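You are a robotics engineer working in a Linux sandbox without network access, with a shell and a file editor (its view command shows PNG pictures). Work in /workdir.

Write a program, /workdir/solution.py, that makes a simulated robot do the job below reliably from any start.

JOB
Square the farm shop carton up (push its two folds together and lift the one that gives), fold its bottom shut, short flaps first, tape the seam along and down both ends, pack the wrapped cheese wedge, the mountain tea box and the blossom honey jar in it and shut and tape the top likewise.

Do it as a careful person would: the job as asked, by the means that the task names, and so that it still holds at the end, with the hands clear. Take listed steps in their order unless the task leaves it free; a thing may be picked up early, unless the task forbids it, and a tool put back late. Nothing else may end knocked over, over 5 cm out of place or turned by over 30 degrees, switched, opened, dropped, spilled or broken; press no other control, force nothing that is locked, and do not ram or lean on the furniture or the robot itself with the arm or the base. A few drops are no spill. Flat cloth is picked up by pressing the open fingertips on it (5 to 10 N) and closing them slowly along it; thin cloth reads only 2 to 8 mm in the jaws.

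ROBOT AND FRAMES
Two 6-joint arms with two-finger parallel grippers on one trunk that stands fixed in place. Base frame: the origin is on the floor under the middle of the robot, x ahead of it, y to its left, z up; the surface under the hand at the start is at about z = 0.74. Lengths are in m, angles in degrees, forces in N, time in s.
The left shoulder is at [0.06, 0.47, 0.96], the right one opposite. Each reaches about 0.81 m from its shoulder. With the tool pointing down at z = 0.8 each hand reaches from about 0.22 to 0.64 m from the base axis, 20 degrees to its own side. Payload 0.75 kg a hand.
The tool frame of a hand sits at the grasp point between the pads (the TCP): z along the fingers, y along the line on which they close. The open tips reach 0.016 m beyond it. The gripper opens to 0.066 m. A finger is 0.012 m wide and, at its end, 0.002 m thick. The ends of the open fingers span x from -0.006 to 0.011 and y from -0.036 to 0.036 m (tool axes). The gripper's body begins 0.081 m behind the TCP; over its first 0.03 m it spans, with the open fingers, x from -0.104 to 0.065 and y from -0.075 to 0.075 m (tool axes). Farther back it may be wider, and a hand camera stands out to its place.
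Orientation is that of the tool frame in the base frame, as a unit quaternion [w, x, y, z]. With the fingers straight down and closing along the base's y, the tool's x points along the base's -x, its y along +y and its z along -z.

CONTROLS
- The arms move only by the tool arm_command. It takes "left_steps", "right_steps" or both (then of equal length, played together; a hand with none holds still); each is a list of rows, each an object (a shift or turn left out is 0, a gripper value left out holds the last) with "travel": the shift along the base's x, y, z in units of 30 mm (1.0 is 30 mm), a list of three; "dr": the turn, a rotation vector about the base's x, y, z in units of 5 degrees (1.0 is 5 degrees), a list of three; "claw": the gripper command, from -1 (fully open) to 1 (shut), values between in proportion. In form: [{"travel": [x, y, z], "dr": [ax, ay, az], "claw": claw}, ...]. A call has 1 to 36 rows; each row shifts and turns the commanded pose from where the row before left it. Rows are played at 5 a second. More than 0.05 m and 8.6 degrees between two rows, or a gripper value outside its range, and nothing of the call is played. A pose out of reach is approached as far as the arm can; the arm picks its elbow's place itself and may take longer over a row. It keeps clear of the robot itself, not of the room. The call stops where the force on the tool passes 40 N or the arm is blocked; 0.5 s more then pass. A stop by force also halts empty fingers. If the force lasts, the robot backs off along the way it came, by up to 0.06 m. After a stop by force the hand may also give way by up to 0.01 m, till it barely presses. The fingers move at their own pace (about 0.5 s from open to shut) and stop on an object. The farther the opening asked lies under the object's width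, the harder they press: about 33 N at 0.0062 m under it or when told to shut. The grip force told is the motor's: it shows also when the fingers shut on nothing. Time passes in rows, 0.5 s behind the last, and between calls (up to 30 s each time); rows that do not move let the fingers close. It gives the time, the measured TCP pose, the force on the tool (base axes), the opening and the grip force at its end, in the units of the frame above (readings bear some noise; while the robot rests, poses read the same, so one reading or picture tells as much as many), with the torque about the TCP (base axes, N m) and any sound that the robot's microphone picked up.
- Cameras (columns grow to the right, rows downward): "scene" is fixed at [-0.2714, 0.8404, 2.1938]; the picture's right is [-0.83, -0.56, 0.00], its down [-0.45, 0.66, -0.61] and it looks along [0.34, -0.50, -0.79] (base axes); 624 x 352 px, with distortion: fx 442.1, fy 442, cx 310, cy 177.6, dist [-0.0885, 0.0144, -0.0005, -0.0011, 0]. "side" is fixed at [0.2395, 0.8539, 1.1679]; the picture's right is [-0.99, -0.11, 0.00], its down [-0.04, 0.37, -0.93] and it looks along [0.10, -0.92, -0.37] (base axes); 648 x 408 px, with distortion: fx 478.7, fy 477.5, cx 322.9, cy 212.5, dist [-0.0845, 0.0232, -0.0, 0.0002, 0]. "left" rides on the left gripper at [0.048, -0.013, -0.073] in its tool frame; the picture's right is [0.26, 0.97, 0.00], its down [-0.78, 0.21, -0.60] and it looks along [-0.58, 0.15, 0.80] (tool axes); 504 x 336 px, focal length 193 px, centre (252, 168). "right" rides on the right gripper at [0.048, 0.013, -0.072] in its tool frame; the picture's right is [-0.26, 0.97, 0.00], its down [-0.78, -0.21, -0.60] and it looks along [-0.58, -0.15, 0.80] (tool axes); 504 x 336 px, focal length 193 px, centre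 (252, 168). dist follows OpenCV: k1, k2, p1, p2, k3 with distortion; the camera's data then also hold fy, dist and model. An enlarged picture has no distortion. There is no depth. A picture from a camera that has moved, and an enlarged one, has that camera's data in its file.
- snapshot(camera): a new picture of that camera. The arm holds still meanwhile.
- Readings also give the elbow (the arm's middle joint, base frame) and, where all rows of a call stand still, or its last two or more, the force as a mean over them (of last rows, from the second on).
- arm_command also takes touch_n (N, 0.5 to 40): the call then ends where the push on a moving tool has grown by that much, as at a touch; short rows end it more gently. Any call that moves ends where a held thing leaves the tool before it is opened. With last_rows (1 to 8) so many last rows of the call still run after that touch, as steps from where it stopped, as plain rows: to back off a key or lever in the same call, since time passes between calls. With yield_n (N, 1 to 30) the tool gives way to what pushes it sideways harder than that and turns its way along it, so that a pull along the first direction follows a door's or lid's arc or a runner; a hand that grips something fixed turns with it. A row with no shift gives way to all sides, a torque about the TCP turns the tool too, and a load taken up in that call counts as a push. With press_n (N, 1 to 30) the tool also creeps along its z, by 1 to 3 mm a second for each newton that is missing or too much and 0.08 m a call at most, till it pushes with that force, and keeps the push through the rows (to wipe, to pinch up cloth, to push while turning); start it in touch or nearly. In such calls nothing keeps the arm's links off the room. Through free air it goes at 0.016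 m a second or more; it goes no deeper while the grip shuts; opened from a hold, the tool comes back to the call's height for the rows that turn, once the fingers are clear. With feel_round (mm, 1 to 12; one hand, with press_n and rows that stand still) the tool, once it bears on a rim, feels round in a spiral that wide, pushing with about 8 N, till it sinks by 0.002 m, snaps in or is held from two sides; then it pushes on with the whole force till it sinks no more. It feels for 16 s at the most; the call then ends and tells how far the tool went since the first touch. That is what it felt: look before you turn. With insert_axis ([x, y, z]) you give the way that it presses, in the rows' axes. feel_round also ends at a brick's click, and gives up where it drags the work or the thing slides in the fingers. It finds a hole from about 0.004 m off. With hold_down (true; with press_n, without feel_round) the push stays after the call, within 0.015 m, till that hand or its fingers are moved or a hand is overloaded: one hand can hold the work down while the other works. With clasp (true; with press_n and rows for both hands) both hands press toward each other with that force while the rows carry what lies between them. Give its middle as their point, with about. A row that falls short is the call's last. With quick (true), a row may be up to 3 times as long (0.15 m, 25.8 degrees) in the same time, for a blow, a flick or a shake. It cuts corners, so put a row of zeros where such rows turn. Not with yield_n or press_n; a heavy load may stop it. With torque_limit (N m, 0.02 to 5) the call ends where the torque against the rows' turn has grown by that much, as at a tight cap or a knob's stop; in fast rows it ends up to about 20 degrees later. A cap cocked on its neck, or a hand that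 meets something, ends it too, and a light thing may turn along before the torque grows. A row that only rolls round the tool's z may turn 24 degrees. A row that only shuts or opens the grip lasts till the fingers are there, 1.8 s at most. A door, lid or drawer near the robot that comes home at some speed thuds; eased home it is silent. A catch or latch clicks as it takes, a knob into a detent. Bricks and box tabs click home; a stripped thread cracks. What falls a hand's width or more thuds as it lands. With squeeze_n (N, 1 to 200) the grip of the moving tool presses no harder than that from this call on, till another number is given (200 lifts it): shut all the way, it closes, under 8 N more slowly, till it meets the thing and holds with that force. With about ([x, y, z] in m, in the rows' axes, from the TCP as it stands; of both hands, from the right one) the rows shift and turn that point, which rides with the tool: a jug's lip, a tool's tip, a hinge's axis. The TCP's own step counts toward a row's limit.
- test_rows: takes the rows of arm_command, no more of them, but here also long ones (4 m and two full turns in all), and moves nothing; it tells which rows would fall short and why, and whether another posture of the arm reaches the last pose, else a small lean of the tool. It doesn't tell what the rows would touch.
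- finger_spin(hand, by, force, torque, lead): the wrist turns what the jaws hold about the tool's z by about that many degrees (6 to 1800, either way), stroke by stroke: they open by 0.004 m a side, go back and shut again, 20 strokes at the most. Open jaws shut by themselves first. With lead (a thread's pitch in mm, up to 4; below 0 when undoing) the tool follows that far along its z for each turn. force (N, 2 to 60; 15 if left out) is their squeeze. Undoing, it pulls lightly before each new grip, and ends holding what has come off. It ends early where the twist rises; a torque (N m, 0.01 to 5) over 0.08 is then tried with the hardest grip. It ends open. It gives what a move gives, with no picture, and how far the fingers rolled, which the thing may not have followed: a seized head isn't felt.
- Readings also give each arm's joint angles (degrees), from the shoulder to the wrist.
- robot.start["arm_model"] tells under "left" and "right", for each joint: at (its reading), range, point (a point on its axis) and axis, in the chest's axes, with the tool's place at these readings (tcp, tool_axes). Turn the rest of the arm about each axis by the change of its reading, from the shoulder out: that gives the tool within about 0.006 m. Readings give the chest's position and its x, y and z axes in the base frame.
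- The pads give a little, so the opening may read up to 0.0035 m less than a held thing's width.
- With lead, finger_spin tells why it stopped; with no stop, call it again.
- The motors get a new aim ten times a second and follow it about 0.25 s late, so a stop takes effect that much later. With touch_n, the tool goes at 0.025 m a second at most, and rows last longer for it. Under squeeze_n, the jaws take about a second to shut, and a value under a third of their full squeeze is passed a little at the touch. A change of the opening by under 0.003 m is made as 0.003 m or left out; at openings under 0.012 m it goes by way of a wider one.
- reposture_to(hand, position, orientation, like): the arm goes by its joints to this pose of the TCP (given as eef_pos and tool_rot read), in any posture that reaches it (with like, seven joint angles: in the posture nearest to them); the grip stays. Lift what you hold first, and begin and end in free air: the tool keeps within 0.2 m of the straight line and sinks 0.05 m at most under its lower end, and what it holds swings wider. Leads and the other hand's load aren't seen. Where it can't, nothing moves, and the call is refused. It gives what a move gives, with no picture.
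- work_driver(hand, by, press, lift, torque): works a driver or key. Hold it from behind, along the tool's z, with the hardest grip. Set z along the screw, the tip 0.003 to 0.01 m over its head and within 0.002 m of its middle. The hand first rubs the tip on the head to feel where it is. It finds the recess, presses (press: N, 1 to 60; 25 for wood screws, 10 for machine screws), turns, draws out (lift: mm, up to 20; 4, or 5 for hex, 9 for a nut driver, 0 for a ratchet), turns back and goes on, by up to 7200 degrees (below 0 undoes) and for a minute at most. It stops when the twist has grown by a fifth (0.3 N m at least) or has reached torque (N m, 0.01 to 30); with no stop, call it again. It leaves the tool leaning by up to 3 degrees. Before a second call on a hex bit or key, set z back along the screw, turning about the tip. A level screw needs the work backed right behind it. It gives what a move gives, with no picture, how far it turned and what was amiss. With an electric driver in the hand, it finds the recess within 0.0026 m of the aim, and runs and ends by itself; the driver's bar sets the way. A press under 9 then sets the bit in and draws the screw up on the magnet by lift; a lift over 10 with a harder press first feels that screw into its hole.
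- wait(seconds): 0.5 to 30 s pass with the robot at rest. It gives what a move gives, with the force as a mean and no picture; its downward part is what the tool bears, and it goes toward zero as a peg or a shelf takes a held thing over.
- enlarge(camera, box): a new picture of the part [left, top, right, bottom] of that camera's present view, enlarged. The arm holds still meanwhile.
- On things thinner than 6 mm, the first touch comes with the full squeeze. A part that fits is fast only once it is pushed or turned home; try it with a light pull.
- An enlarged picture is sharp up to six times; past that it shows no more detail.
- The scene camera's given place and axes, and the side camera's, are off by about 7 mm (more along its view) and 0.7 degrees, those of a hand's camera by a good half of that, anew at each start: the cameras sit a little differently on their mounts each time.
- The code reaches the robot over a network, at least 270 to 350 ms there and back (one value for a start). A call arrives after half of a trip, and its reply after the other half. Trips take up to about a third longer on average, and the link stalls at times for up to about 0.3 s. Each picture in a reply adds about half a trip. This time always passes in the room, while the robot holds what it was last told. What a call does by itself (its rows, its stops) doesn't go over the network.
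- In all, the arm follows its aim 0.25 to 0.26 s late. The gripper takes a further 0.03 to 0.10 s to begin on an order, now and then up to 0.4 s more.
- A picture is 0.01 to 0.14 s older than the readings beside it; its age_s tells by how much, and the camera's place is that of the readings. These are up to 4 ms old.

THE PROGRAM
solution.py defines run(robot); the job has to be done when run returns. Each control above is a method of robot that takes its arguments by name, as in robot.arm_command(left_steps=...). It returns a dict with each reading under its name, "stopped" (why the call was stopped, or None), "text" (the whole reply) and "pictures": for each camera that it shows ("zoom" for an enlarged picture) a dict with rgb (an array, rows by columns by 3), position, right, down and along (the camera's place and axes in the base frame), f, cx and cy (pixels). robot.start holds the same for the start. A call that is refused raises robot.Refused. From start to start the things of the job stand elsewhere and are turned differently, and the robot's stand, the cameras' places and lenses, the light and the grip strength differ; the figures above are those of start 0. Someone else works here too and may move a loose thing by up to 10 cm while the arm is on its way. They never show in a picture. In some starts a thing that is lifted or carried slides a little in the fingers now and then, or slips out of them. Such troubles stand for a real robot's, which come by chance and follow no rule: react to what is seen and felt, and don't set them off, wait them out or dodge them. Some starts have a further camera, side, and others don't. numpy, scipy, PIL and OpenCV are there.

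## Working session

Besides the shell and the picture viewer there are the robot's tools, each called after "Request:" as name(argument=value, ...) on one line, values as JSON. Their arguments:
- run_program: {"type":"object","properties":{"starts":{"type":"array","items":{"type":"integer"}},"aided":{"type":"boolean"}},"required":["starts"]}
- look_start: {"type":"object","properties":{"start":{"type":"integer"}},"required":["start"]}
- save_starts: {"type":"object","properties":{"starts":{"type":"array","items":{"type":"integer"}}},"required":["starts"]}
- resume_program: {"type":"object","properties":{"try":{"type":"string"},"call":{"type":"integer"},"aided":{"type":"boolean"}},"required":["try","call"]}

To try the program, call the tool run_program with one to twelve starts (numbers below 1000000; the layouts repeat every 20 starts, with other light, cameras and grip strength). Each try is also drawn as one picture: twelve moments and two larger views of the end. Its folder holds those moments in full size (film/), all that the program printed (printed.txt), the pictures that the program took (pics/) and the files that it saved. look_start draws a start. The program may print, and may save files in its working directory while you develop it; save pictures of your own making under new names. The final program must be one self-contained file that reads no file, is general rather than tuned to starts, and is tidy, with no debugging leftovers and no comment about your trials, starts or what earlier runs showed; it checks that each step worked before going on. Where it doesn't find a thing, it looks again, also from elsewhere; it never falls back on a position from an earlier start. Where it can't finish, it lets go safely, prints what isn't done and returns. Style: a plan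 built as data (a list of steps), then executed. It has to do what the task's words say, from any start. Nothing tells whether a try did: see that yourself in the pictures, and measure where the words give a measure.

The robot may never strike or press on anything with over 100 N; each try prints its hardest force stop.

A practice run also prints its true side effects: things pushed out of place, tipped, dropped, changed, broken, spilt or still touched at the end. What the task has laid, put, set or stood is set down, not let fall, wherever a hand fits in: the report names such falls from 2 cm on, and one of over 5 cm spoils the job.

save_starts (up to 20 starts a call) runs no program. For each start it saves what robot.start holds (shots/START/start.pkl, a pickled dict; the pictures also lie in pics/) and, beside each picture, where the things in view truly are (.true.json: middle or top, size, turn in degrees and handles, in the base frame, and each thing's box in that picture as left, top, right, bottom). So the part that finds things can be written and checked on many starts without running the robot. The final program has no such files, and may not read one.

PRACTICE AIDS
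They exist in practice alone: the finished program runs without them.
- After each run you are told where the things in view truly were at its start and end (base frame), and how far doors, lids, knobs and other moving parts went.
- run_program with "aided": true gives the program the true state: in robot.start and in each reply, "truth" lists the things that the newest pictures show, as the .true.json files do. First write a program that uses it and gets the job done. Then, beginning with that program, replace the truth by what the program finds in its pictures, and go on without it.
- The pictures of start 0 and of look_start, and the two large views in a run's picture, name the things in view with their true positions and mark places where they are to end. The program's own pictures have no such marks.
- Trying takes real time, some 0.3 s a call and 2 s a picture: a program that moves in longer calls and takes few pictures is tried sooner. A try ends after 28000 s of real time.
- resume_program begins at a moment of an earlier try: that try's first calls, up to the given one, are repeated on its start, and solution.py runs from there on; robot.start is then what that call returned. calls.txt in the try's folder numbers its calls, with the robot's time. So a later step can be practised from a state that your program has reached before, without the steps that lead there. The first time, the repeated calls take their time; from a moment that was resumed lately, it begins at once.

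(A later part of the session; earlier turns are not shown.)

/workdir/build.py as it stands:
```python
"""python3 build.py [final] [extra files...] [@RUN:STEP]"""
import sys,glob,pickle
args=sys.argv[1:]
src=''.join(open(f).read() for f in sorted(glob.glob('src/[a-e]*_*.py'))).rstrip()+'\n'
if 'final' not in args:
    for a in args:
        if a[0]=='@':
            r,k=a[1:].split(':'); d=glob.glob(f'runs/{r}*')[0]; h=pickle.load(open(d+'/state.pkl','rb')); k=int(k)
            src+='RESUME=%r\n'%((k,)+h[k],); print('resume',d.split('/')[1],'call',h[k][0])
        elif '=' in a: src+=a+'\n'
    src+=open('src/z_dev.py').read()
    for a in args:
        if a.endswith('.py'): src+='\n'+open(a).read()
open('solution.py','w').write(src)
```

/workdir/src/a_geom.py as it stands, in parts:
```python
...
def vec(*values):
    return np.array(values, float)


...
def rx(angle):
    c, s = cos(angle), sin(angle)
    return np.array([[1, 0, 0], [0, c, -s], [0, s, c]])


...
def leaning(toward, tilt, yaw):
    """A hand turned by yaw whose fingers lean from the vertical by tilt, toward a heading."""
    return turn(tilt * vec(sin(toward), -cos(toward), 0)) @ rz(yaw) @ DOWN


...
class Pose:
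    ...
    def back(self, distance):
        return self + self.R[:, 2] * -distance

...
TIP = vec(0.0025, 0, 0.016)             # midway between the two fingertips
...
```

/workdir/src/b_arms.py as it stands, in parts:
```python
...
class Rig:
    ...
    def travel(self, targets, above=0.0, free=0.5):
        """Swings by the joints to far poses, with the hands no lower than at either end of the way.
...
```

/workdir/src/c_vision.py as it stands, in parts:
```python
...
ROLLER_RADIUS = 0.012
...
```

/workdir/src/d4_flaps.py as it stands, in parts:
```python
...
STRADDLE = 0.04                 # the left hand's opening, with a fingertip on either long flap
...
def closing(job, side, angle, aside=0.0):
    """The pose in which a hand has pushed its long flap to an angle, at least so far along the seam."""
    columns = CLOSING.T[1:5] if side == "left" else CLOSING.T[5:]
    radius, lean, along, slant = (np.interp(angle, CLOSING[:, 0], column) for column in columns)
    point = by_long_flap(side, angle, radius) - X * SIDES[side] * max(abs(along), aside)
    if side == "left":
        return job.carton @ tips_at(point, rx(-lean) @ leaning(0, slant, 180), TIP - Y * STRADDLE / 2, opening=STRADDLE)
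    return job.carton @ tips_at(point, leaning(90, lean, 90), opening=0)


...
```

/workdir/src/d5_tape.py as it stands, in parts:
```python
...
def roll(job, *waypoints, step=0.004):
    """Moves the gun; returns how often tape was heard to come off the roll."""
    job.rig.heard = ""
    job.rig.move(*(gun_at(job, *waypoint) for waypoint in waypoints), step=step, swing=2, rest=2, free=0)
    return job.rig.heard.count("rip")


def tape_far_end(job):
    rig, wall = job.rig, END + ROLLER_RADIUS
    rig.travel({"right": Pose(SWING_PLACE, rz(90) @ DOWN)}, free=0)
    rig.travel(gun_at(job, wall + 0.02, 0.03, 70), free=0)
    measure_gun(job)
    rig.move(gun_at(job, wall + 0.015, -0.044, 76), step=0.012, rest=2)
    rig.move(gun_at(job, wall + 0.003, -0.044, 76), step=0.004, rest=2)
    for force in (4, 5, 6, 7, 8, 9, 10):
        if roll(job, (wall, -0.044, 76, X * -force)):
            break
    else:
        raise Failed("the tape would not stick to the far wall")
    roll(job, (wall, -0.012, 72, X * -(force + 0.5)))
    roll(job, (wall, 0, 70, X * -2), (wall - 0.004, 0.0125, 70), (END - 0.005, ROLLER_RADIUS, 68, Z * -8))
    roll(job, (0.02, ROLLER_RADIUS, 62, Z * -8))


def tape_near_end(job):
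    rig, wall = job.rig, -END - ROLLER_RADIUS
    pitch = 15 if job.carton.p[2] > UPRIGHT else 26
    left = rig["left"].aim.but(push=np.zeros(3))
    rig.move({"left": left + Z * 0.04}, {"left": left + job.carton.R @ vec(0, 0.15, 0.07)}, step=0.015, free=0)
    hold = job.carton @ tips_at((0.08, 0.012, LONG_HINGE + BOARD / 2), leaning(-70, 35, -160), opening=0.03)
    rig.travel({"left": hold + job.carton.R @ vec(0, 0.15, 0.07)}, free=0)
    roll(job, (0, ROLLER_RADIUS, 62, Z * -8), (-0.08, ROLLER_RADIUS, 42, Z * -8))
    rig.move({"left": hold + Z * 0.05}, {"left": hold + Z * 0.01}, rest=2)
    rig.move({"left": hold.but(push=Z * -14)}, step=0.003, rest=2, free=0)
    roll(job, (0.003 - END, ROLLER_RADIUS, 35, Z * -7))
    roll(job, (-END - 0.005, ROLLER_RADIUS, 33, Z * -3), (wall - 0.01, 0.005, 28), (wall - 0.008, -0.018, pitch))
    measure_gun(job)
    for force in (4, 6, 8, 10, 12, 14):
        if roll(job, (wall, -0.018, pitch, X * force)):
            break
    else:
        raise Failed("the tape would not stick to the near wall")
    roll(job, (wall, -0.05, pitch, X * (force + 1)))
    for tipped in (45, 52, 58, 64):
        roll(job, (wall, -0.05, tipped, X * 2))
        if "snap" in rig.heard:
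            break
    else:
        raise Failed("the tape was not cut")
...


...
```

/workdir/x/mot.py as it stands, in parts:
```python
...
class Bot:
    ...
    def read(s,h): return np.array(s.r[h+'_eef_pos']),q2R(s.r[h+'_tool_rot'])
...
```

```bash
    rig.move(gun_at(job, wall - 0.025, -0.03, 50), gun_at(job, wall - 0.025, 0.06, 50), step=0.01, free=0)
    rig.move({"left": hold + Z * 0.06}, step=0.015, free=0)
    rig.travel({"left": PARK["left"]}, above=ALOFT)


def check_shut(job):
    measure_carton(job, (90, 90, 90, 90))
E
cat > src/e_plan.py <<'E'


# ---------------------------------------------------------------------------------------------
# The plan
# ---------------------------------------------------------------------------------------------

def taping(end):
    return [("take the tape gun", take_gun),
            (f"tape the {end}'s far end", tape_far_end),
            (f"tape the {end}'s seam and near end", tape_near_end),
            ("put the tape gun back", return_gun),
            (f"check the {end}", check_shut)]


PLAN = [
    ("find the flat carton and calibrate the arms", calibrate_arms),
    ("set the goods aside", make_room),
    ("slide the flat carton between the arms", centre_carton),
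    ("square the carton up", square_carton),
    ("stand it bottom up", stand_bottom_up),
    ("fold the bottom's short flaps", fold_bottom_short_flaps),
    ("turn the seam toward the robot", turn_to_work_place),
    ("fold the bottom's long flaps", fold_bottom_long_flaps),
    *taping("bottom"),
    ("turn the carton upright", turn_upright),
    ("spread the top's long flaps", spread_long_flaps),
    ("pack the cheese wedge", pack, CHEESE, 0.062, 20),
    ("pack the tea box", pack, TEA, -0.062, -20),
    ("pack the honey jar", pack, JAR, 0, 0),
    ("fold the top's short flaps", fold_top_short_flaps),
    ("fold the top's long flaps", fold_top_long_flaps),
    *taping("top")]


def run(robot):
    job = Job(robot)
    for number, (_, action, *arguments) in enumerate(PLAN):
        try:
            action(job, *arguments)
        except Failed as failure:
            print(f"Stopped: {failure}. Not done: " + "; ".join(step[0] for step in PLAN[number:]) + ".")
            return
    print("The carton is packed and taped.")
E
python3 - <<'E'
p='/workdir/src/c_vision.py'; s=open(p).read()
a=s.index('def search('); b=s.index('def calibrate(')
s=s[:a]+'''def search(views, thing, known=None):
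    """The place of a thing as the views show it, or None if its outline has too little support.
    Of yaws that look alike, it gives the one nearest to that of a known place."""
    fits = [fit_outline(views, thing.shape, place, (0.05, 0.05, 30), (20, 10, 5, 3))
            for place in likely_places(views, thing)]
    fits = [fit for fit in fits if fit.support > 0.55
            and min(overlap(views, [part]) for part in thing.shape(fit.values)[::2][:2]) > 0.2]
    if not fits:
        return None
    x, y, yaw = max(fits, key=lambda fit: (3 * fit.matched - fit.in_sight).sum()).values
    near = 0 if known is None else known[2]
    return vec(x, y, near + wrap(yaw - near, thing.turns.stop - thing.turns.start))


'''+s[b:]
s=s.replace("range(-60, 61, 15), vec(0.127","range(-90, 90, 15), vec(0.127")
s=s.replace("vec(-0.0817, -0.027, 0.019), range(180, 181), 0.023)","vec(-0.0817, -0.027, 0.019), (180, 187, 173, 194), 0.023)")
s=s.replace("    grip_turns: range = None    # the hand's yaws about it","    grip_turns: tuple = None    # the hand's yaws about it")
s=s.replace("range(0, 360, 180)","(0, 180)").replace("range(0, 360, 30), 0.043","tuple(range(0, 360, 30)), 0.043")
s=s.replace('''LYING = np''','''UPRIGHT, BOTTOM_UP = 0.7925, 0.8665                         # its middle's height, on its bottom or on flaps
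LYING = np''')
s=s.replace('''        rig[side].errors = errors(fit.values, side)
''','''        rig[side].errors = errors(fit.values, side)
        rig[side].aim = rig[side].pose
''')
open(p,'w').write(s)
p='/workdir/build.py'; s=open(p).read()
s=s.replace("src/[a-e]_*.py","src/[a-e]*_*.py"); open(p,'w').write(s)
p='/workdir/vd.py'; s=open(p).read()
s=s.replace("src/[a-e]_*.py","src/[a-e]*_*.py"); open(p,'w').write(s)
E
cat >> src/z_dev.py <<'E'
import copy
THINGS = {t.name: t for t in (CHEESE, TEA, JAR, GUN, FLAT_CARTON)}
def freeze(o):
    if isinstance(o, Thing): return ('@T', o.name)
    if isinstance(o, Pose): return ('@P', o.p.tolist(), o.R.tolist(), o.opening, np.asarray(o.push).tolist())
    if isinstance(o, np.ndarray): return ('@A', o.tolist())
    if isinstance(o, np.generic): return o.item()
    if isinstance(o, (Job, Rig, Arm)): return ('@O', type(o).__name__, freeze({k: v for k, v in o.__dict__.items() if k != 'robot'}))
    if isinstance(o, dict): return {freeze(k): freeze(v) for k, v in o.items()}
    if isinstance(o, (list, tuple)): return type(o)(freeze(v) for v in o)
    return o
def thaw(o):
    if isinstance(o, tuple) and o and isinstance(o[0], str) and o[0][:1] == '@':
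        if o[0] == '@T': return THINGS[o[1]]
        if o[0] == '@P': return Pose(np.array(o[1]), np.array(o[2]), o[3], np.array(o[4]))
        if o[0] == '@A': return np.array(o[1])
        x = object.__new__(globals()[o[1]]); x.__dict__.update(thaw(o[2])); return x
    if isinstance(o, dict): return {thaw(k): thaw(v) for k, v in o.items()}
    if isinstance(o, (list, tuple)): return type(o)(thaw(v) for v in o)
    return o
def true_carton(T):
    if not any(k.endswith('wall') and 'now' in t for k, t in T.items()): return None
    th = [180 - t['now'] if k == 'back wall' else t['now'] for k, t in T.items() if k.endswith('wall') and 'now' in t][0]
    e = vec(-cos(th), sin(th), 0); m = vec(sin(th), cos(th), 0)
    W = {'front': -.075 * e - .0015 * Y, 'back': .075 * e + .0015 * Y, 'left': .11 * X + .0015 * m, 'right': -.11 * X - .0015 * m}; P = []; Q = []
    for k, t in T.items():
        w = k.split()
        if w[0] not in W: continue
        if w[1] == 'wall': P.append(W[w[0]]); Q.append(t['centre'])
        else: P.append(W[w[0]] + Z * (.051 if w[0] in ('front', 'back') else .047) * (1 if w[1] == 'top' else -1)); Q.append(t['pivot'])
    if len(P) < 3: return None
    P = np.array(P); Q = np.array(Q); R = Rotation.align_vectors(Q - Q.mean(0), P - P.mean(0))[0].as_matrix(); c = Q.mean(0) - R @ P.mean(0)
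    return '%s hd %.1f Zz %.2f th %.0f ' % (c, wrap(heading(R[:, 0]), 180), R[2, 2], th) + ' '.join('%s=%.0f' % (''.join(w[0] for w in n.split()), t['now']) for n, t in sorted(T.items()) if n.endswith('flap') and abs(t['now']) > 1.5)
def _wrap(name, after):
    f = globals()[name]
    def g(*a, **k):
        r = f(*a, **k); after(r, *a, **k); return r
    globals()[name] = g
def _watched(r, *a, **k):
    T = {}
    for v in r: T.update(v.truth)
    say('   TRUE c%d' % SPY.n, true_carton(T))
def _searched(r, views, thing, *a):
    t = [v for k, v in views[0].truth.items() if k.endswith(thing.name)]
    say('   search c%d' % SPY.n, thing.name, r, 'true', t and (t[0]['centre'], t[0]['yaw'], t[0].get('tilt')))
def _gun(r, job):
    g = job.held[2]; a = job.rig['right']; t = SPY.fresh.get('red tape gun'); G = a.pose @ g
    say('   GUN c%d' % SPY.n, 'roller(tool)', g.place(ROLLER), 'rv', turn_of(g.R).round(), 'centre', G.place(vec(-.0367, -.0098, .029)), 'handle', G.place(vec(-.1301, -.0268, .029)), 'true', t and (t['centre'], t['handles']))
FITS = []
_wrap('watch', _watched); _wrap('search', _searched); _wrap('measure_gun', _gun)
_wrap('fit_outline', lambda r, *a, **k: FITS.append(r))
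_wrap('fit_carton', lambda r, *a: say('   carton', r, 'support', [round(float(f.support), 2) for f in FITS if f.values is r]))
_wrap('calibrate', lambda r, rig, *a: say('   cal', r.values[:3], 'support %.2f' % r.support, (r.matched / (r.in_sight + 10)).round(1), '\n    ', rig['left'].errors[:6].round(1), rig['right'].errors[:6].round(1)))
_wrap('roll', lambda r, job, *w, **k: say('   roll', [np.round(np.hstack(x), 3).tolist() for x in w[-1:]], job.rig.heard))
_look2 = Rig.look
def _look3(self, side):
    v = _look2(self, side); v.truth = SPY.fresh; return v
Rig.look = _look3
def run(robot):
    global SPY
    first, last = 0, globals().get('LAST', 99); hist = {}
    if 'RESUME' in globals():
        first, n, state = RESUME; SPY = Spy(robot, n); job = thaw(state); job.rig.robot = SPY
    else: SPY = Spy(robot, 0); job = Job(SPY)
    for k, (name, action, *args) in enumerate(PLAN):
        if k < first: continue
        hist[k] = (SPY.n, freeze(job)); pickle.dump(hist, open('state.pkl', 'wb'))
        if k > last: break
        say('== %d %s (call %d)' % (k, name, SPY.n)); TAG[0] = k
        try: action(job, *args)
        except Exception as e:
            say(traceback.format_exc()); print('FAILED', k, name, repr(e)); break
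    print('calls', SPY.n)
E
cat > dry2.py <<'E'
"""kinematic dry run of solution.py with vision replaced by nominal values: python3 dry2.py [starts]"""
import sys,os,pickle,types,numpy as np,time,glob,json
from scipy.spatial.transform import Rotation as Ro
def things(s):
    T={}
    for k in glob.glob(f'/workdir/shots/{s}/**/*.true.json',recursive=True):
        d=json.load(open(k)); d=d if isinstance(d,list) else d.get('things',d)
        for t in d: T[t['name']]=t
    T.setdefault('red tape gun',{'centre':[0.394,-0.536,0.769],'yaw':10.0}); T.setdefault('farm shop carton',{'centre':[.386,-.197,.74],'yaw':-102.6})
    return T
def dry(st):
    d=pickle.load(open(f'/workdir/shots/{st}/start.pkl','rb')); T=things(st); os.makedirs('/tmp/dry',exist_ok=True); os.chdir('/tmp/dry')
    S=types.ModuleType('S'); sys.modules['S']=S; exec(compile(open('/workdir/solution.py').read(),'solution.py','exec'),S.__dict__)
    W={th:np.r_[T[n]['centre'][:2],T[n]['yaw']] for n,th in(('wrapped cheese wedge',S.CHEESE),('mountain tea box',S.TEA),('blossom honey jar',S.JAR),('red tape gun',S.GUN),('farm shop carton',S.FLAT_CARTON))}
    W[S.GUN][:2]+=(S.rz(W[S.GUN][2])@[.0367,.0098,0])[:2]; c=W[S.FLAT_CARTON]; c[:2]+=(S.rz(c[2])@[.075,0,0])[:2]; c[2]+=90
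    S.Rig.look=lambda self,side:types.SimpleNamespace(truth={},tool=self[side].pose)
    def search(views,th,known=None):
        if known is not None: W[th]=np.array(known,float)
        return W[th].copy()
    S.search=search; S.likely_places=lambda v,th:[W[th]]; S.covered=lambda *a:np.zeros(1)
    S.calibrate=lambda rig,v,g:types.SimpleNamespace(values=g,support=1); S.fit_carton=lambda v,sh,g,sp:g[-1]
    sb=S.slide_box
    def slide(job,th):
        r=sb(job,th)
        return r
    mv=S.Rig.move
    def mg(job): job.rig['right'].contact=job.held[2].place(S.ROLLER)
    S.measure_gun=mg
    pu=S.pick_up; width=[0.003]
    def pick(job,side,th,*a): width[0]=th.grip_width; S.say('   pick',side,th.name,job.places[th]); r=pu(job,side,th,*a); width[0]=0.003; return r
    S.pick_up=pick
    fd=S.find
    def find(job,*th):
        f=sys._getframe(1)
        if f.f_code.co_name=='slide_box': W[th[0]]=W[th[0]]+f.f_locals['shift']; S.say('   slid',th[0].name,f.f_locals['side'],f.f_locals['tilt'],f.f_locals['shift'])
        return fd(job,*th)
    S.find=find
    lim=np.array([(-170,170),(-100,68),(20,170),(-170,170),(8,122),(-172,172)])
    class Rb:
        Refused=ValueError
        def __init__(s):
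            s.r=dict(d,stopped=None,text='chest axes ]] heard: rip snap',clock=0); s.start=dict(s.r); s.bad={}
            s.P={h:S.Pose(np.array(d[h+'_eef_pos']),Ro.from_quat(np.roll(d[h+'_tool_rot'],-1)).as_matrix()) for h in('left','right')}
        def arm_command(s,**k):
            n=max(len(k.get(h+'_steps',[])) for h in('left','right')); bad=set(); gap=1
            for i in range(n):
              for h in('left','right'):
                if h+'_steps' not in k: continue
                row=k[h+'_steps'][i]; q0=S.inverse(h,s.P[h])
                P=S.Pose(s.P[h].p+0.03*np.array(row.get('travel',[0,0,0])),S.turn(5*np.array(row.get('dr',[0,0,0])))@s.P[h].R); q=S.inverse(h,P)
                if q is None: bad.add(h+' reach'); P=S.raised(h,P,0); q=S.inverse(h,P)
                s.P[h]=P
                for j in np.where((q<lim[:,0])|(q>lim[:,1]))[0]: bad.add('%s q%d=%d'%(h,j+1,round(q[j]/5)*5))
                if np.abs(q-q0).max()>25: bad.add(h+' jump')
                s.r[h+'_eef_pos']=P.p; s.r[h+'_tool_rot']=np.roll(Ro.from_matrix(P.R).as_quat(),1); s.r[h+'_joint angles']=np.insert(q*S.JOINT_SIGN[h],2,0)
                if 'claw' in row: s.r[h+'_grip_width']=max((1-row['claw'])*0.033,width[0])
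              gap=min(gap,np.linalg.norm(s.P['left'].place(H)[:,None]-s.P['right'].place(H),axis=2).min())
            if gap<.03: bad.add('gap %.3f'%gap)
            if bad: S.say('   !!! c%d'%(S.SPY.n+1),sorted(bad))
            s.r['clock']+=0.2*n+1
            return dict(s.r,text='chest axes ]]'+(' heard: rip snap' if sys._getframe(5).f_code.co_name=='roll' or sys._getframe(6).f_code.co_name=='roll' else ''))
        def wait(s,**k): return dict(s.r,text='')
    H=np.r_[S.HAND_POINTS[16:],S.block([-.092,-.05],[-.022,.022],[-.1,-.143])]
    S.JOINT_PLAY*=0; S.JOINT_SAG*=0; S.JOINT_GIVE*=0
    t=time.time(); rb=Rb(); S.run(rb); print(st,'cpu %.0f'%(time.time()-t),'clock %.0f'%rb.r['clock'])
    for l in open('log.txt'):
        if l.startswith('=='): cur=l.strip()
        if '!!!' in l or 'slid ' in l or ('pick' in l and '-v' in sys.argv): print('  ',cur[:22],l.strip())
for a in sys.argv[1:]:
    if a.isdigit(): dry(int(a))
E
python3 build.py && python3 dry2.py 10; tail -12 /tmp/dry/log.txt
```

```text
calls 266
10 cpu 5 clock 1010
   == 5 fold the bottom's !!! c91 ['gap 0.027']
   == 10 tape the bottom' !!! c127 ['gap 0.017']
   == 19 fold the top's l !!! c218 ['left q6=-175', 'left q6=-180']
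   == 19 fold the top's l !!! c220 ['left q6=-175']
   == 19 fold the top's l !!! c221 ['left jump', 'left q6=-175', 'left q6=-180', 'left q6=170', 'left q6=175', 'left q6=180']
   == 22 tape the top's s !!! c243 ['gap 0.017']
 c256 l [0.3  0.42 1.06] e [ 0. -0.  0.] [-0.2 -0.1  0. ] F [1 0 0] w 0.066 q [-12 -22 112   0  90  -2]
== 23 put the tape gun back (call 256)
 c257 r [ 0.37 -0.45  1.1 ] e [-0.  0. -0.] [ 0. -0. -0.] F [-1 -1  1] w 0.023 q [  4  -9  92   0  97 -86]
 c259 r [ 0.37 -0.45  1.1 ] e [-0.  0.  0.] [-0.1  0.  -0. ] F [-1 -1  1] w 0.023 q [  4  -9  92   0  97 165]
 c260 r [ 0.402 -0.552  0.989] e [-0.  0. -0.] [-0.1  0.  -0. ] F [-1 -1  1] w 0.023 q [-13   0 104   0  76 157]
 c261 r [ 0.353 -0.561  0.809] e [ 0. -0.  0.] [-0.1  0.  -0. ] F [-1 -1  1] w 0.023 q [-17  11 130   0  39 153]
 c262 r [ 0.353 -0.561  0.76 ] e [ 0. -0.  0.] [-0.1  0.  -0. ] F [-1 -1  1] w 0.023 q [-17  20 130   0  29 153]
 c264 r [ 0.353 -0.561  0.884] e [ 0.  0. -0.] [-0.1  0.  -0. ] F [-1 -1  1] w 0.066 q [-17   1 125   0  54 153]
== 24 check the top (call 264)
 c266 l [0.33  0.13  1.156] e [ 0. -0.  0.] [-0.1  0.  -0. ] F [1 0 0] w 0.066 q [-47   7  64  -9  94  12]
 c266 r [ 0.33  -0.189  1.156] e [-0.  0.  0.] [ 0.1 -0.1 -0. ] F [-1 -1  1] w 0.066 q [ 41  -1  75  11  92 -18]
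   TRUE c266 None
```

```bash
cd /workdir; python3 - <<'E'
p='/workdir/src/d4_flaps.py'; s=open(p).read()
s=s.replace('''rx(-lean) @ leaning(0, slant, 180), TIP - Y * STRADDLE / 2, opening=STRADDLE)
    return''','''rx(-lean) @ leaning(0, slant, 180 - min(angle, 0) / 2),
                                    TIP - Y * STRADDLE / 2, opening=STRADDLE)
    return''')
open(p,'w').write(s)
p='/workdir/src/d5_tape.py'; s=open(p).read()
s=s.replace('''    rig.travel({"left": hold + job.carton.R @ vec(0, 0.15, 0.07)}, free=0)
    roll(job, (0, ROLLER_RADIUS, 62, Z * -8), (-0.08, ROLLER_RADIUS, 42, Z * -8))
''','''    roll(job, (0, ROLLER_RADIUS, 62, Z * -8), (-0.08, ROLLER_RADIUS, 42, Z * -8))
    rig.travel({"left": hold + job.carton.R @ vec(0, 0.12, 0.07)}, free=0)
''')
open(p,'w').write(s)
E
python3 build.py && python3 dry2.py 10;  sed -n '/== 7/,/== 11/p;/== 19/,/== 20/p' /tmp/dry/log.txt | grep '^ c\|^==' | sed 's/e \[.*w / /' | cut -c1-100; python3 build.py LAST=3; python3 dry2.py 0 1 2 3 4 5 6 7 8 9 11 12 13 14 15 16 17 18 19 2>&1 | grep -v '^calls'
```

```text
calls 267
10 cpu 5 clock 1018
   == 5 fold the bottom's !!! c91 ['gap 0.027']
   == 10 tape the bottom' !!! c127 ['gap 0.017']
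   == 19 fold the top's l !!! c222 ['left q6=170', 'left q6=175']
   == 22 tape the top's s !!! c244 ['gap 0.017']
== 7 fold the bottom's long flaps (call 102)
 c103 r [ 0.318 -0.145  1.03 ]  0.003 q [ 43  -9 115  28  42 -45]
 c103 l [0.396 0.097 1.043]  0.04 q [-35  20  73 -34  78 160]
 c104 r [ 0.328 -0.115  0.991]  0.003 q [ 46  -2 115  30  34 -46]
 c104 l [0.387 0.07  1.002]  0.04 q [-39  22  77 -35  71 161]
 c105 r [ 0.392 -0.062  0.934]  0.003 q [ 44  17 101  36  30 -54]
 c105 l [0.313 0.01  0.942]  0.04 q [-60  17  96  -7  36 138]
 c106 r [ 0.406 -0.067  0.934]  0.003 q [ 43  18  99  37  32 -56]
 c106 l [0.284 0.01  0.93 ]  0.04 q [-73  23  89  30  54 110]
 c107 r [ 0.388 -0.122  1.033]  0.003 q [ 38   3 101  30  46 -49]
== 8 take the tape gun (call 107)
 c108 r [ 0.3  -0.42  1.06]  0.066 q [ 12 -22 112   0  90   2]
 c109 r [ 0.274 -0.456  1.076]  0.066 q [ 16 -30 116 -14  92  17]
 c110 r [ 0.337 -0.465  1.04 ]  0.066 q [ 11 -18 114 -13  81  14]
 c111 r [ 0.353 -0.561  0.884]  0.066 q [-17   1 125   0  54 153]
 c112 r [ 0.353 -0.561  0.819]  0.066 q [-17  10 129   0  41 153]
 c113 r [ 0.353 -0.561  0.789]  0.066 q [-17  15 130   0  35 153]
 c114 r [ 0.353 -0.561  0.759]  0.066 q [-17  20 130   0  29 153]
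 c116 r [ 0.402 -0.552  0.989]  0.023 q [-13   0 104   0  76 157]
 c117 r [ 0.37 -0.45  1.1 ]  0.023 q [  4  -9  92   0  97 165]
== 9 tape the bottom's far end (call 117)
 c119 r [ 0.37 -0.45  1.1 ]  0.023 q [  4  -9  92   0  96 -86]
 c120 r [ 0.471 -0.041  1.137]  0.023 q [ 44  19  63   8  52 -38]
 c121 r [ 0.485 -0.045  1.065]  0.023 q [ 41  21  72  18  44 -45]
 c122 r [ 0.474 -0.041  1.065]  0.023 q [ 42  20  74  17  43 -43]
 c123 r [ 0.471 -0.041  1.065]  0.023 q [ 41  21  72  21  47 -43]
 c124 r [ 0.458 -0.036  1.096]  0.023 q [ 44  18  70  15  49 -38]
 c125 r [ 0.43  -0.027  1.117]  0.023 q [ 49  14  74   4  45 -32]
 c126 r [0.328 0.006 1.112]  0.023 q [ 65   8  84 -19  41  -8]
== 10 tape the bottom's seam and near end (call 126)
 c127 l [0.33  0.152 1.   ]  0.04 q [-59  -2 109  24  52 128]
 c129 r [0.177 0.055 1.082]  0.023 q [ 92  13  87 -57  55  27]
 c130 l [0.474 0.095 1.002]  0.03 q [-32  27  70 -31  65 154]
 c131 l [ 0.437 -0.019  0.942]  0.03 q [-45  38  61 -28  56 144]
 c132 l [ 0.437 -0.019  0.932]  0.03 q [-45  39  63 -29  55 145]
 c133 r [0.132 0.07  1.067]  0.023 q [ 99  19  84 -65  62  32]
 c134 r [0.073 0.089 0.983]  0.023 q [109  38  80 -84  78  37]
 c135 r [0.081 0.086 0.983]  0.023 q [108  37  82 -86  78  37]
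 c136 r [0.081 0.086 0.951]  0.023 q [108  41  83 -88  78  41]
 c137 r [0.142 0.066 1.026]  0.023 q [ 98  20  89 -67  58  38]
 c138 r [0.131 0.07  1.145]  0.023 q [ 98  16  69 -51  68  18]
 c139 l [ 0.437 -0.019  0.992]  0.03 q [-45  37  54 -26  64 139]
 c140 l [0.3  0.42 1.06]  0.066 q [-12 -22 112   0  90  -2]
== 11 put the tape gun back (call 140)
== 19 fold the top's long flaps (call 212)
 c213 r [ 0.305 -0.183  0.937]  0.003 q [ 37  -8 136  61  27 -85]
 c213 l [0.373 0.024 0.949]  0.066 q [ -51   35   60  -10   78 -122]
 c214 r [ 0.318 -0.144  0.893]  0.003 q [  42    5  132   79   21 -101]
 c214 l [0.372 0.023 0.889]  0.066 q [ -53   39   63   -7   73 -123]
 c215 l [0.372 0.023 0.826]  0.066 q [ -53   44   68   -7   64 -122]
 c216 r [ 0.347 -0.054  0.892]  0.003 q [ 50  18 108  37  22 -52]
 c217 l [0.383 0.054 0.958]  0.066 q [ -46   28   71  -19   72 -113]
 c219 l [0.375 0.142 0.953]  0.04 q [-32  15  97 -38  64 158]
 c220 r [ 0.392 -0.062  0.86 ]  0.003 q [ 44  25 105  54  22 -74]
 c221 l [0.365 0.109 0.904]  0.04 q [-37  21  99 -41  55 159]
 c222 l [0.313 0.01  0.868]  0.04 q [-60  24 101 -10  24 142]
 c223 r [ 0.406 -0.067  0.86 ]  0.003 q [ 43  26 104  53  23 -74]
 c223 l [0.284 0.01  0.856]  0.04 q [-73  29  94  36  45 101]
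 c224 r [ 0.388 -0.122  0.959]  0.003 q [ 38   8 109  39  35 -61]
== 20 take the tape gun (call 224)
0 cpu 2 clock 304
1 cpu 1 clock 322
2 cpu 2 clock 320
3 cpu 2 clock 375
   == 1 set the goods asi slid tea box left 35 [-0.069 -0.04   0.   ]
4 cpu 2 clock 338
5 cpu 2 clock 312
6 cpu 1 clock 311
7 cpu 2 clock 313
8 cpu 2 clock 306
9 cpu 1 clock 306
11 cpu 2 clock 300
12 cpu 2 clock 293
13 cpu 2 clock 313
14 cpu 2 clock 313
15 cpu 1 clock 305
16 cpu 2 clock 342
17 cpu 2 clock 368
   == 1 set the goods asi slid tea box right 35 [-0.069 -0.04   0.   ]
18 cpu 2 clock 325
19 cpu 2 clock 309
   == 1 set the goods asi slid tea box left 25 [-0.025  0.043  0.   ]
```

```bash
cd /workdir; python3 - <<'E'
p='/workdir/src/d4_flaps.py'; s=open(p).read()
s=s.replace('180 - min(angle, 0) / 2)','180 + max(50 - angle, 0) * 0.3)')
open(p,'w').write(s)
p='/workdir/src/d5_tape.py'; s=open(p).read()
s=s.replace('''{"left": left + Z * 0.04}, {"left": left + job.carton.R @ vec(0, 0.15, 0.07)}''','''{"left": left.back(0.025)}, {"left": left + job.carton.R @ vec(-0.01, 0.15, 0.05)}''')
s=s.replace("roll(job, (0.02, ROLLER_RADIUS, 62, Z * -8))","roll(job, (0.035, ROLLER_RADIUS, 66, Z * -8))")
open(p,'w').write(s)
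E
python3 build.py && python3 dry2.py 10
```

```text
calls 267
10 cpu 5 clock 1017
   == 5 fold the bottom's !!! c91 ['gap 0.027']
```

Request:
run_program(starts=[10,3,8,14], aided=true)

```text
start 10: the program ran to its end; ended at 344 s after 98 calls; force stops 0; side effects: none; picture: runs/049_start10/film.png
truly, at the start (base frame, m): farm shop carton middle [0.375, -0.125, 0.742], turned -90.0 degrees; wrapped cheese wedge middle [0.377, 0.276, 0.76], turned -153.0 degrees; farm shop carton inside top [0.33, -0.125, 0.818], turned -90.0 degrees; mountain tea box middle [0.527, 0.107, 0.76], turned -171.0 degrees; blossom honey jar middle [0.384, 0.109, 0.771], turned -175.0 degrees; farm shop carton left bottom flap middle [0.29, -0.09, 0.748], turned to 0.0 degrees (shut 90.0, open 0.0); farm shop carton left wall middle [0.375, -0.09, 0.748], turned to 2.0 degrees (shut 90.0, open 0.0); farm shop carton front bottom flap middle [0.286, -0.125, 0.742], turned to 0.0 degrees (shut 90.0, open 0.0); farm shop carton left top flap middle [0.46, -0.09, 0.748], turned to 0.0 degrees (shut 90.0, open 0.0); farm shop carton front top flap middle [0.464, -0.125, 0.742], turned to 0.0 degrees (shut 90.0, open 0.0); farm shop carton back bottom flap middle [0.286, -0.275, 0.751], turned to 0.0 degrees (shut 90.0, open 0.0); farm shop carton back wall middle [0.375, -0.275, 0.751], turned to 178.0 degrees (shut 90.0, open 0.0); farm shop carton right bottom flap middle [0.29, -0.31, 0.744], turned to -0.0 degrees (shut 90.0, open 0.0); farm shop carton right wall middle [0.375, -0.31, 0.744], turned to 2.0 degrees (shut 90.0, open 0.0); farm shop carton back top flap middle [0.464, -0.275, 0.751], turned to 0.0 degrees (shut 90.0, open 0.0); farm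 shop carton right top flap middle [0.46, -0.31, 0.744], turned to -0.0 degrees (shut 90.0, open 0.0)
truly, at the end (base frame, m): farm shop carton middle [0.375, -0.125, 0.742], turned -90.0 degrees; wrapped cheese wedge middle [0.377, 0.276, 0.76], turned -153.0 degrees; farm shop carton inside top [0.33, -0.125, 0.818], turned -90.0 degrees; mountain tea box middle [0.527, 0.107, 0.76], turned -171.0 degrees; blossom honey jar middle [0.384, 0.109, 0.771], turned -175.0 degrees; farm shop carton right bottom flap middle [0.29, -0.31, 0.744], turned to -0.0 degrees (shut 90.0, open 0.0); red tape gun middle [0.394, -0.536, 0.769], turned 10.0 degrees; farm shop carton back bottom flap middle [0.286, -0.275, 0.751], turned to 0.0 degrees (shut 90.0, open 0.0); farm shop carton right wall middle [0.375, -0.31, 0.744], turned to 2.0 degrees (shut 90.0, open 0.0); farm shop carton back wall middle [0.375, -0.275, 0.751], turned to 178.0 degrees (shut 90.0, open 0.0); farm shop carton right top flap middle [0.46, -0.31, 0.744], turned to -0.0 degrees (shut 90.0, open 0.0); farm shop carton back top flap middle [0.464, -0.275, 0.751], turned to 0.0 degrees (shut 90.0, open 0.0); farm shop carton front bottom flap middle [0.286, -0.125, 0.742], turned to 0.0 degrees (shut 90.0, open 0.0)
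truly, parts that move: farm shop carton left bottom flap turns from 90 (shut) to 0 (open) degrees: 0 at the start, 0 to 0 on the way, 0 at the end; farm shop carton left wall turns from 90 (shut) to 0 (open) degrees: 2 at the start, 2 to 2 on the way, 2 at the end; farm shop carton front bottom flap turns from 90 (shut) to 0 (open) degrees: 0 at the start, 0 to 0 on the way, 0 at the end; farm shop carton left top flap turns from 90 (shut) to 0 (open) degrees: 0 at the start, 0 to 0 on the way, 0 at the end; farm shop carton front top flap turns from 90 (shut) to 0 (open) degrees: 0 at the start, 0 to 0 on the way, 0 at the end; farm shop carton back bottom flap turns from 90 (shut) to 0 (open) degrees: 0 at the start, 0 to 0 on the way, 0 at the end; farm shop carton back wall turns from 90 (shut) to 0 (open) degrees: 178 at the start, 178 to 178 on the way, 178 at the end; farm shop carton right bottom flap turns from 90 (shut) to 0 (open) degrees: -0 at the start, -0 to -0 on the way, -0 at the end
FAILED 1 set the goods aside Failed('the goods could not be set aside')
calls 98

start 3: the program ran to its end; ended at 301 s after 116 calls; force stops 1, the hardest at 80 N; side effects: parcel back bottom is still touched; picture: runs/049_start3/film.png
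truly, at the start (base frame, m): wrapped cheese wedge middle [0.381, 0.008, 0.76], turned -59.0 degrees; farm shop carton inside top [0.343, -0.194, 0.818], turned -103.0 degrees; mountain tea box middle [0.609, 0.056, 0.76], turned 54.0 degrees; blossom honey jar middle [0.504, 0.011, 0.771], turned -97.0 degrees; farm shop carton left wall middle [0.395, -0.17, 0.748], turned to 2.0 degrees (shut 90.0, open 0.0); farm shop carton left bottom flap middle [0.312, -0.151, 0.748], turned to 0.0 degrees (shut 90.0, open 0.0); farm shop carton front bottom flap middle [0.3, -0.184, 0.742], turned to 0.0 degrees (shut 90.0, open 0.0); farm shop carton back wall middle [0.353, -0.35, 0.751], turned to 178.0 degrees (shut 90.0, open 0.0); farm shop carton back bottom flap middle [0.266, -0.33, 0.751], turned to 0.0 degrees (shut 90.0, open 0.0); farm shop carton left top flap middle [0.477, -0.189, 0.748], turned to 0.0 degrees (shut 90.0, open 0.0); farm shop carton front top flap middle [0.473, -0.224, 0.742], turned to 0.0 degrees (shut 90.0, open 0.0); farm shop carton right wall middle [0.345, -0.385, 0.744], turned to 2.0 degrees (shut 90.0, open 0.0); farm shop carton back top flap middle [0.439, -0.37, 0.751], turned to 0.0 degrees (shut 90.0, open 0.0); farm shop carton right bottom flap middle [0.262, -0.365, 0.744], turned to -0.0 degrees (shut 90.0, open 0.0); farm shop carton right top flap middle [0.428, -0.404, 0.744], turned to -0.0 degrees (shut 90.0, open 0.0); leaflet middle [0.691, -0.281, 0.873], turned -90.0 degrees
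truly, at the end (base frame, m): wrapped cheese wedge middle [0.579, 0.254, 0.76], turned 0.0 degrees; farm shop carton inside top [0.344, -0.193, 0.819], turned -103.0 degrees; mountain tea box middle [0.579, 0.158, 0.76], turned -1.0 degrees; blossom honey jar middle [0.26, 0.2, 0.771], turned -67.0 degrees; farm shop carton left bottom flap middle [0.312, -0.15, 0.749], turned to -0.6 degrees (shut 90.0, open 0.0); farm shop carton front bottom flap middle [0.301, -0.183, 0.743], turned to 1.0 degrees (shut 90.0, open 0.0); farm shop carton left wall middle [0.395, -0.169, 0.748], turned to 2.0 degrees (shut 90.0, open 0.0); farm shop carton back bottom flap middle [0.267, -0.329, 0.751], turned to 1.2 degrees (shut 90.0, open 0.0); farm shop carton right bottom flap middle [0.262, -0.364, 0.745], turned to -0.7 degrees (shut 90.0, open 0.0); farm shop carton back wall middle [0.353, -0.349, 0.752], turned to 178.0 degrees (shut 90.0, open 0.0); farm shop carton left top flap middle [0.478, -0.189, 0.748], turned to 0.0 degrees (shut 90.0, open 0.0); farm shop carton front top flap middle [0.474, -0.224, 0.742], turned to 0.0 degrees (shut 90.0, open 0.0); farm shop carton right wall middle [0.345, -0.384, 0.745], turned to 2.0 degrees (shut 90.0, open 0.0); farm shop carton back top flap middle [0.439, -0.37, 0.752], turned to 0.0 degrees (shut 90.0, open 0.0); farm shop carton right top flap middle [0.428, -0.403, 0.745], turned to -0.0 degrees (shut 90.0, open 0.0)
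truly, parts that move: farm shop carton left wall turns from 90 (shut) to 0 (open) degrees: 2 at the start, 2 to 2 on the way, 2 at the end; farm shop carton left bottom flap turns from 90 (shut) to 0 (open) degrees: 0 at the start, -0.6 to 0 on the way, -0.6 at the end; farm shop carton front bottom flap turns from 90 (shut) to 0 (open) degrees: 0 at the start, 0 to 1 on the way, 1 at the end; farm shop carton back wall turns from 90 (shut) to 0 (open) degrees: 178 at the start, 178 to 178 on the way, 178 at the end; farm shop carton back bottom flap turns from 90 (shut) to 0 (open) degrees: 0 at the start, 0 to 1.3 on the way, 1.2 at the end; farm shop carton left top flap turns from 90 (shut) to 0 (open) degrees: 0 at the start, 0 to 0 on the way, 0 at the end; farm shop carton front top flap turns from 90 (shut) to 0 (open) degrees: 0 at the start, 0 to 0 on the way, 0 at the end; farm shop carton right wall turns from 90 (shut) to 0 (open) degrees: 2 at the start, 2 to 2 on the way, 2 at the end
FAILED 2 slide the flat carton between the arms Failed('an arm was stopped on its way')
calls 116

start 8: the program ran to its end; ended at 268 s after 95 calls; force stops 1, the hardest at 87 N; side effects: parcel back top is still touched; picture: runs/049_start8/film.png
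truly, at the start (base frame, m): farm shop carton middle [0.356, -0.258, 0.742], turned -128.0 degrees; wrapped cheese wedge middle [0.397, 0.005, 0.76], turned 82.0 degrees; farm shop carton inside top [0.321, -0.231, 0.818], turned -128.0 degrees; mountain tea box middle [0.523, 0.071, 0.76], turned -74.0 degrees; blossom honey jar middle [0.296, -0.066, 0.771], turned 18.0 degrees; farm shop carton back wall middle [0.264, -0.376, 0.751], turned to 178.0 degrees (shut 90.0, open 0.0); farm shop carton back top flap middle [0.334, -0.431, 0.751], turned to 0.0 degrees (shut 90.0, open 0.0); farm shop carton back bottom flap middle [0.194, -0.322, 0.751], turned to 0.0 degrees (shut 90.0, open 0.0); farm shop carton left bottom flap middle [0.311, -0.178, 0.748], turned to 0.0 degrees (shut 90.0, open 0.0); farm shop carton left wall middle [0.378, -0.23, 0.748], turned to 2.0 degrees (shut 90.0, open 0.0); farm shop carton front top flap middle [0.426, -0.313, 0.742], turned to 0.0 degrees (shut 90.0, open 0.0); farm shop carton front bottom flap middle [0.286, -0.203, 0.742], turned to 0.0 degrees (shut 90.0, open 0.0); farm shop carton left top flap middle [0.445, -0.282, 0.748], turned to 0.0 degrees (shut 90.0, open 0.0); leaflet middle [0.647, -0.309, 0.873], turned -101.0 degrees
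truly, at the end (base frame, m): farm shop carton middle [0.356, -0.258, 0.742], turned -128.0 degrees; wrapped cheese wedge middle [0.567, 0.252, 0.76], turned 59.0 degrees; farm shop carton inside top [0.321, -0.231, 0.819], turned -128.0 degrees; mountain tea box middle [0.249, 0.204, 0.76], turned 90.0 degrees; blossom honey jar middle [0.556, 0.078, 0.771], turned -42.0 degrees; farm shop carton left wall middle [0.378, -0.23, 0.748], turned to 2.0 degrees (shut 90.0, open 0.0); farm shop carton left bottom flap middle [0.311, -0.178, 0.748], turned to 0.0 degrees (shut 90.0, open 0.0); farm shop carton front bottom flap middle [0.286, -0.203, 0.742], turned to 0.0 degrees (shut 90.0, open 0.0); farm shop carton left top flap middle [0.445, -0.282, 0.748], turned to 0.0 degrees (shut 90.0, open 0.0); farm shop carton front top flap middle [0.426, -0.313, 0.742], turned to 0.3 degrees (shut 90.0, open 0.0); farm shop carton back wall middle [0.264, -0.376, 0.751], turned to 178.0 degrees (shut 90.0, open 0.0); farm shop carton back bottom flap middle [0.194, -0.322, 0.751], turned to 0.0 degrees (shut 90.0, open 0.0); farm shop carton back top flap middle [0.334, -0.431, 0.751], turned to 0.5 degrees (shut 90.0, open 0.0); leaflet middle [0.647, -0.309, 0.873], turned -101.0 degrees
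truly, parts that move: farm shop carton back wall turns from 90 (shut) to 0 (open) degrees: 178 at the start, 178 to 178 on the way, 178 at the end; farm shop carton back top flap turns from 90 (shut) to 0 (open) degrees: 0 at the start, 0 to 0.5 on the way, 0.5 at the end; farm shop carton back bottom flap turns from 90 (shut) to 0 (open) degrees: 0 at the start, 0 to 0 on the way, 0 at the end; farm shop carton left bottom flap turns from 90 (shut) to 0 (open) degrees: 0 at the start, 0 to 0 on the way, 0 at the end; farm shop carton left wall turns from 90 (shut) to 0 (open) degrees: 2 at the start, 2 to 2 on the way, 2 at the end; farm shop carton front top flap turns from 90 (shut) to 0 (open) degrees: 0 at the start, 0 to 0.3 on the way, 0.3 at the end; farm shop carton front bottom flap turns from 90 (shut) to 0 (open) degrees: 0 at the start, 0 to 0 on the way, 0 at the end; farm shop carton left top flap turns from 90 (shut) to 0 (open) degrees: 0 at the start, 0 to 0 on the way, 0 at the end
FAILED 2 slide the flat carton between the arms Failed('an arm was stopped on its way')
calls 95

start 14: the program ran to its end; ended at 354 s after 124 calls; force stops 0; side effects: parcel right is still touched; parcel back is still touched; picture: runs/049_start14/film.png
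truly, at the start (base frame, m): farm shop carton middle [0.467, -0.264, 0.742], turned -85.0 degrees; wrapped cheese wedge middle [0.42, 0.085, 0.76], turned -38.0 degrees; farm shop carton inside top [0.423, -0.268, 0.818], turned -85.0 degrees; mountain tea box middle [0.535, 0.035, 0.76], turned -91.0 degrees; blossom honey jar middle [0.306, 0.057, 0.771], turned 177.0 degrees; farm shop carton back bottom flap middle [0.391, -0.421, 0.751], turned to 0.0 degrees (shut 90.0, open 0.0); farm shop carton back wall middle [0.48, -0.413, 0.751], turned to 178.0 degrees (shut 90.0, open 0.0); farm shop carton right bottom flap middle [0.398, -0.455, 0.744], turned to -0.0 degrees (shut 90.0, open 0.0); farm shop carton right wall middle [0.482, -0.449, 0.744], turned to 2.0 degrees (shut 90.0, open 0.0); farm shop carton left bottom flap middle [0.379, -0.236, 0.748], turned to 0.0 degrees (shut 90.0, open 0.0); farm shop carton left wall middle [0.464, -0.229, 0.748], turned to 2.0 degrees (shut 90.0, open 0.0); farm shop carton back top flap middle [0.568, -0.406, 0.751], turned to 0.0 degrees (shut 90.0, open 0.0); farm shop carton right top flap middle [0.567, -0.441, 0.744], turned to -0.0 degrees (shut 90.0, open 0.0); farm shop carton front bottom flap middle [0.378, -0.271, 0.742], turned to 0.0 degrees (shut 90.0, open 0.0); farm shop carton left top flap middle [0.549, -0.222, 0.748], turned to 0.0 degrees (shut 90.0, open 0.0); farm shop carton front top flap middle [0.556, -0.257, 0.742], turned to 0.0 degrees (shut 90.0, open 0.0)
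truly, at the end (base frame, m): farm shop carton middle [0.375, 0.119, 0.749], turned -87.0 degrees; wrapped cheese wedge middle [0.576, 0.252, 0.76], turned -1.0 degrees; farm shop carton inside top [0.33, 0.122, 0.826], turned -87.0 degrees; mountain tea box middle [0.587, 0.158, 0.76], turned -1.0 degrees; blossom honey jar middle [0.256, 0.248, 0.771], turned 169.0 degrees; farm shop carton right wall middle [0.383, -0.04, 0.815], turned to 46.0 degrees (shut 90.0, open 0.0); farm shop carton back wall middle [0.38, 0.023, 0.868], turned to 134.0 degrees (shut 90.0, open 0.0); farm shop carton right top flap middle [0.468, -0.036, 0.815], turned to -0.0 degrees (shut 90.0, open 0.0); farm shop carton back top flap middle [0.468, 0.027, 0.868], turned to 0.0 degrees (shut 90.0, open 0.0); farm shop carton right bottom flap middle [0.298, -0.044, 0.815], turned to -0.0 degrees (shut 90.0, open 0.0); farm shop carton back bottom flap middle [0.291, 0.019, 0.868], turned to 0.0 degrees (shut 90.0, open 0.0); farm shop carton left wall middle [0.372, 0.182, 0.802], turned to 46.0 degrees (shut 90.0, open 0.0); farm shop carton left top flap middle [0.457, 0.186, 0.802], turned to 0.1 degrees (shut 90.0, open 0.0); farm shop carton left bottom flap middle [0.288, 0.177, 0.801], turned to 2.4 degrees (shut 90.0, open 0.0); farm shop carton front top flap middle [0.464, 0.123, 0.75], turned to 1.1 degrees (shut 90.0, open 0.0); farm shop carton front bottom flap middle [0.287, 0.115, 0.75], turned to 0.3 degrees (shut 90.0, open 0.0)
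truly, parts that move: farm shop carton back bottom flap turns from 90 (shut) to 0 (open) degrees: 0 at the start, 0 to 0 on the way, 0 at the end; farm shop carton back wall turns from 90 (shut) to 0 (open) degrees: 178 at the start, 106.6 to 178 on the way, 134 at the end; farm shop carton right bottom flap turns from 90 (shut) to 0 (open) degrees: -0 at the start, -0 to -0 on the way, -0 at the end; farm shop carton right wall turns from 90 (shut) to 0 (open) degrees: 2 at the start, 2 to 73.4 on the way, 46 at the end; farm shop carton left bottom flap turns from 90 (shut) to 0 (open) degrees: 0 at the start, 0 to 2.4 on the way, 2.4 at the end; farm shop carton left wall turns from 90 (shut) to 0 (open) degrees: 2 at the start, 2 to 73.4 on the way, 46 at the end; farm shop carton back top flap turns from 90 (shut) to 0 (open) degrees: 0 at the start, 0 to 0 on the way, 0 at the end; farm shop carton right top flap turns from 90 (shut) to 0 (open) degrees: -0 at the start, -0 to -0 on the way, -0 at the end
FAILED 3 square the carton up Failed("a move leads out of the arms' reach")
calls 124
```

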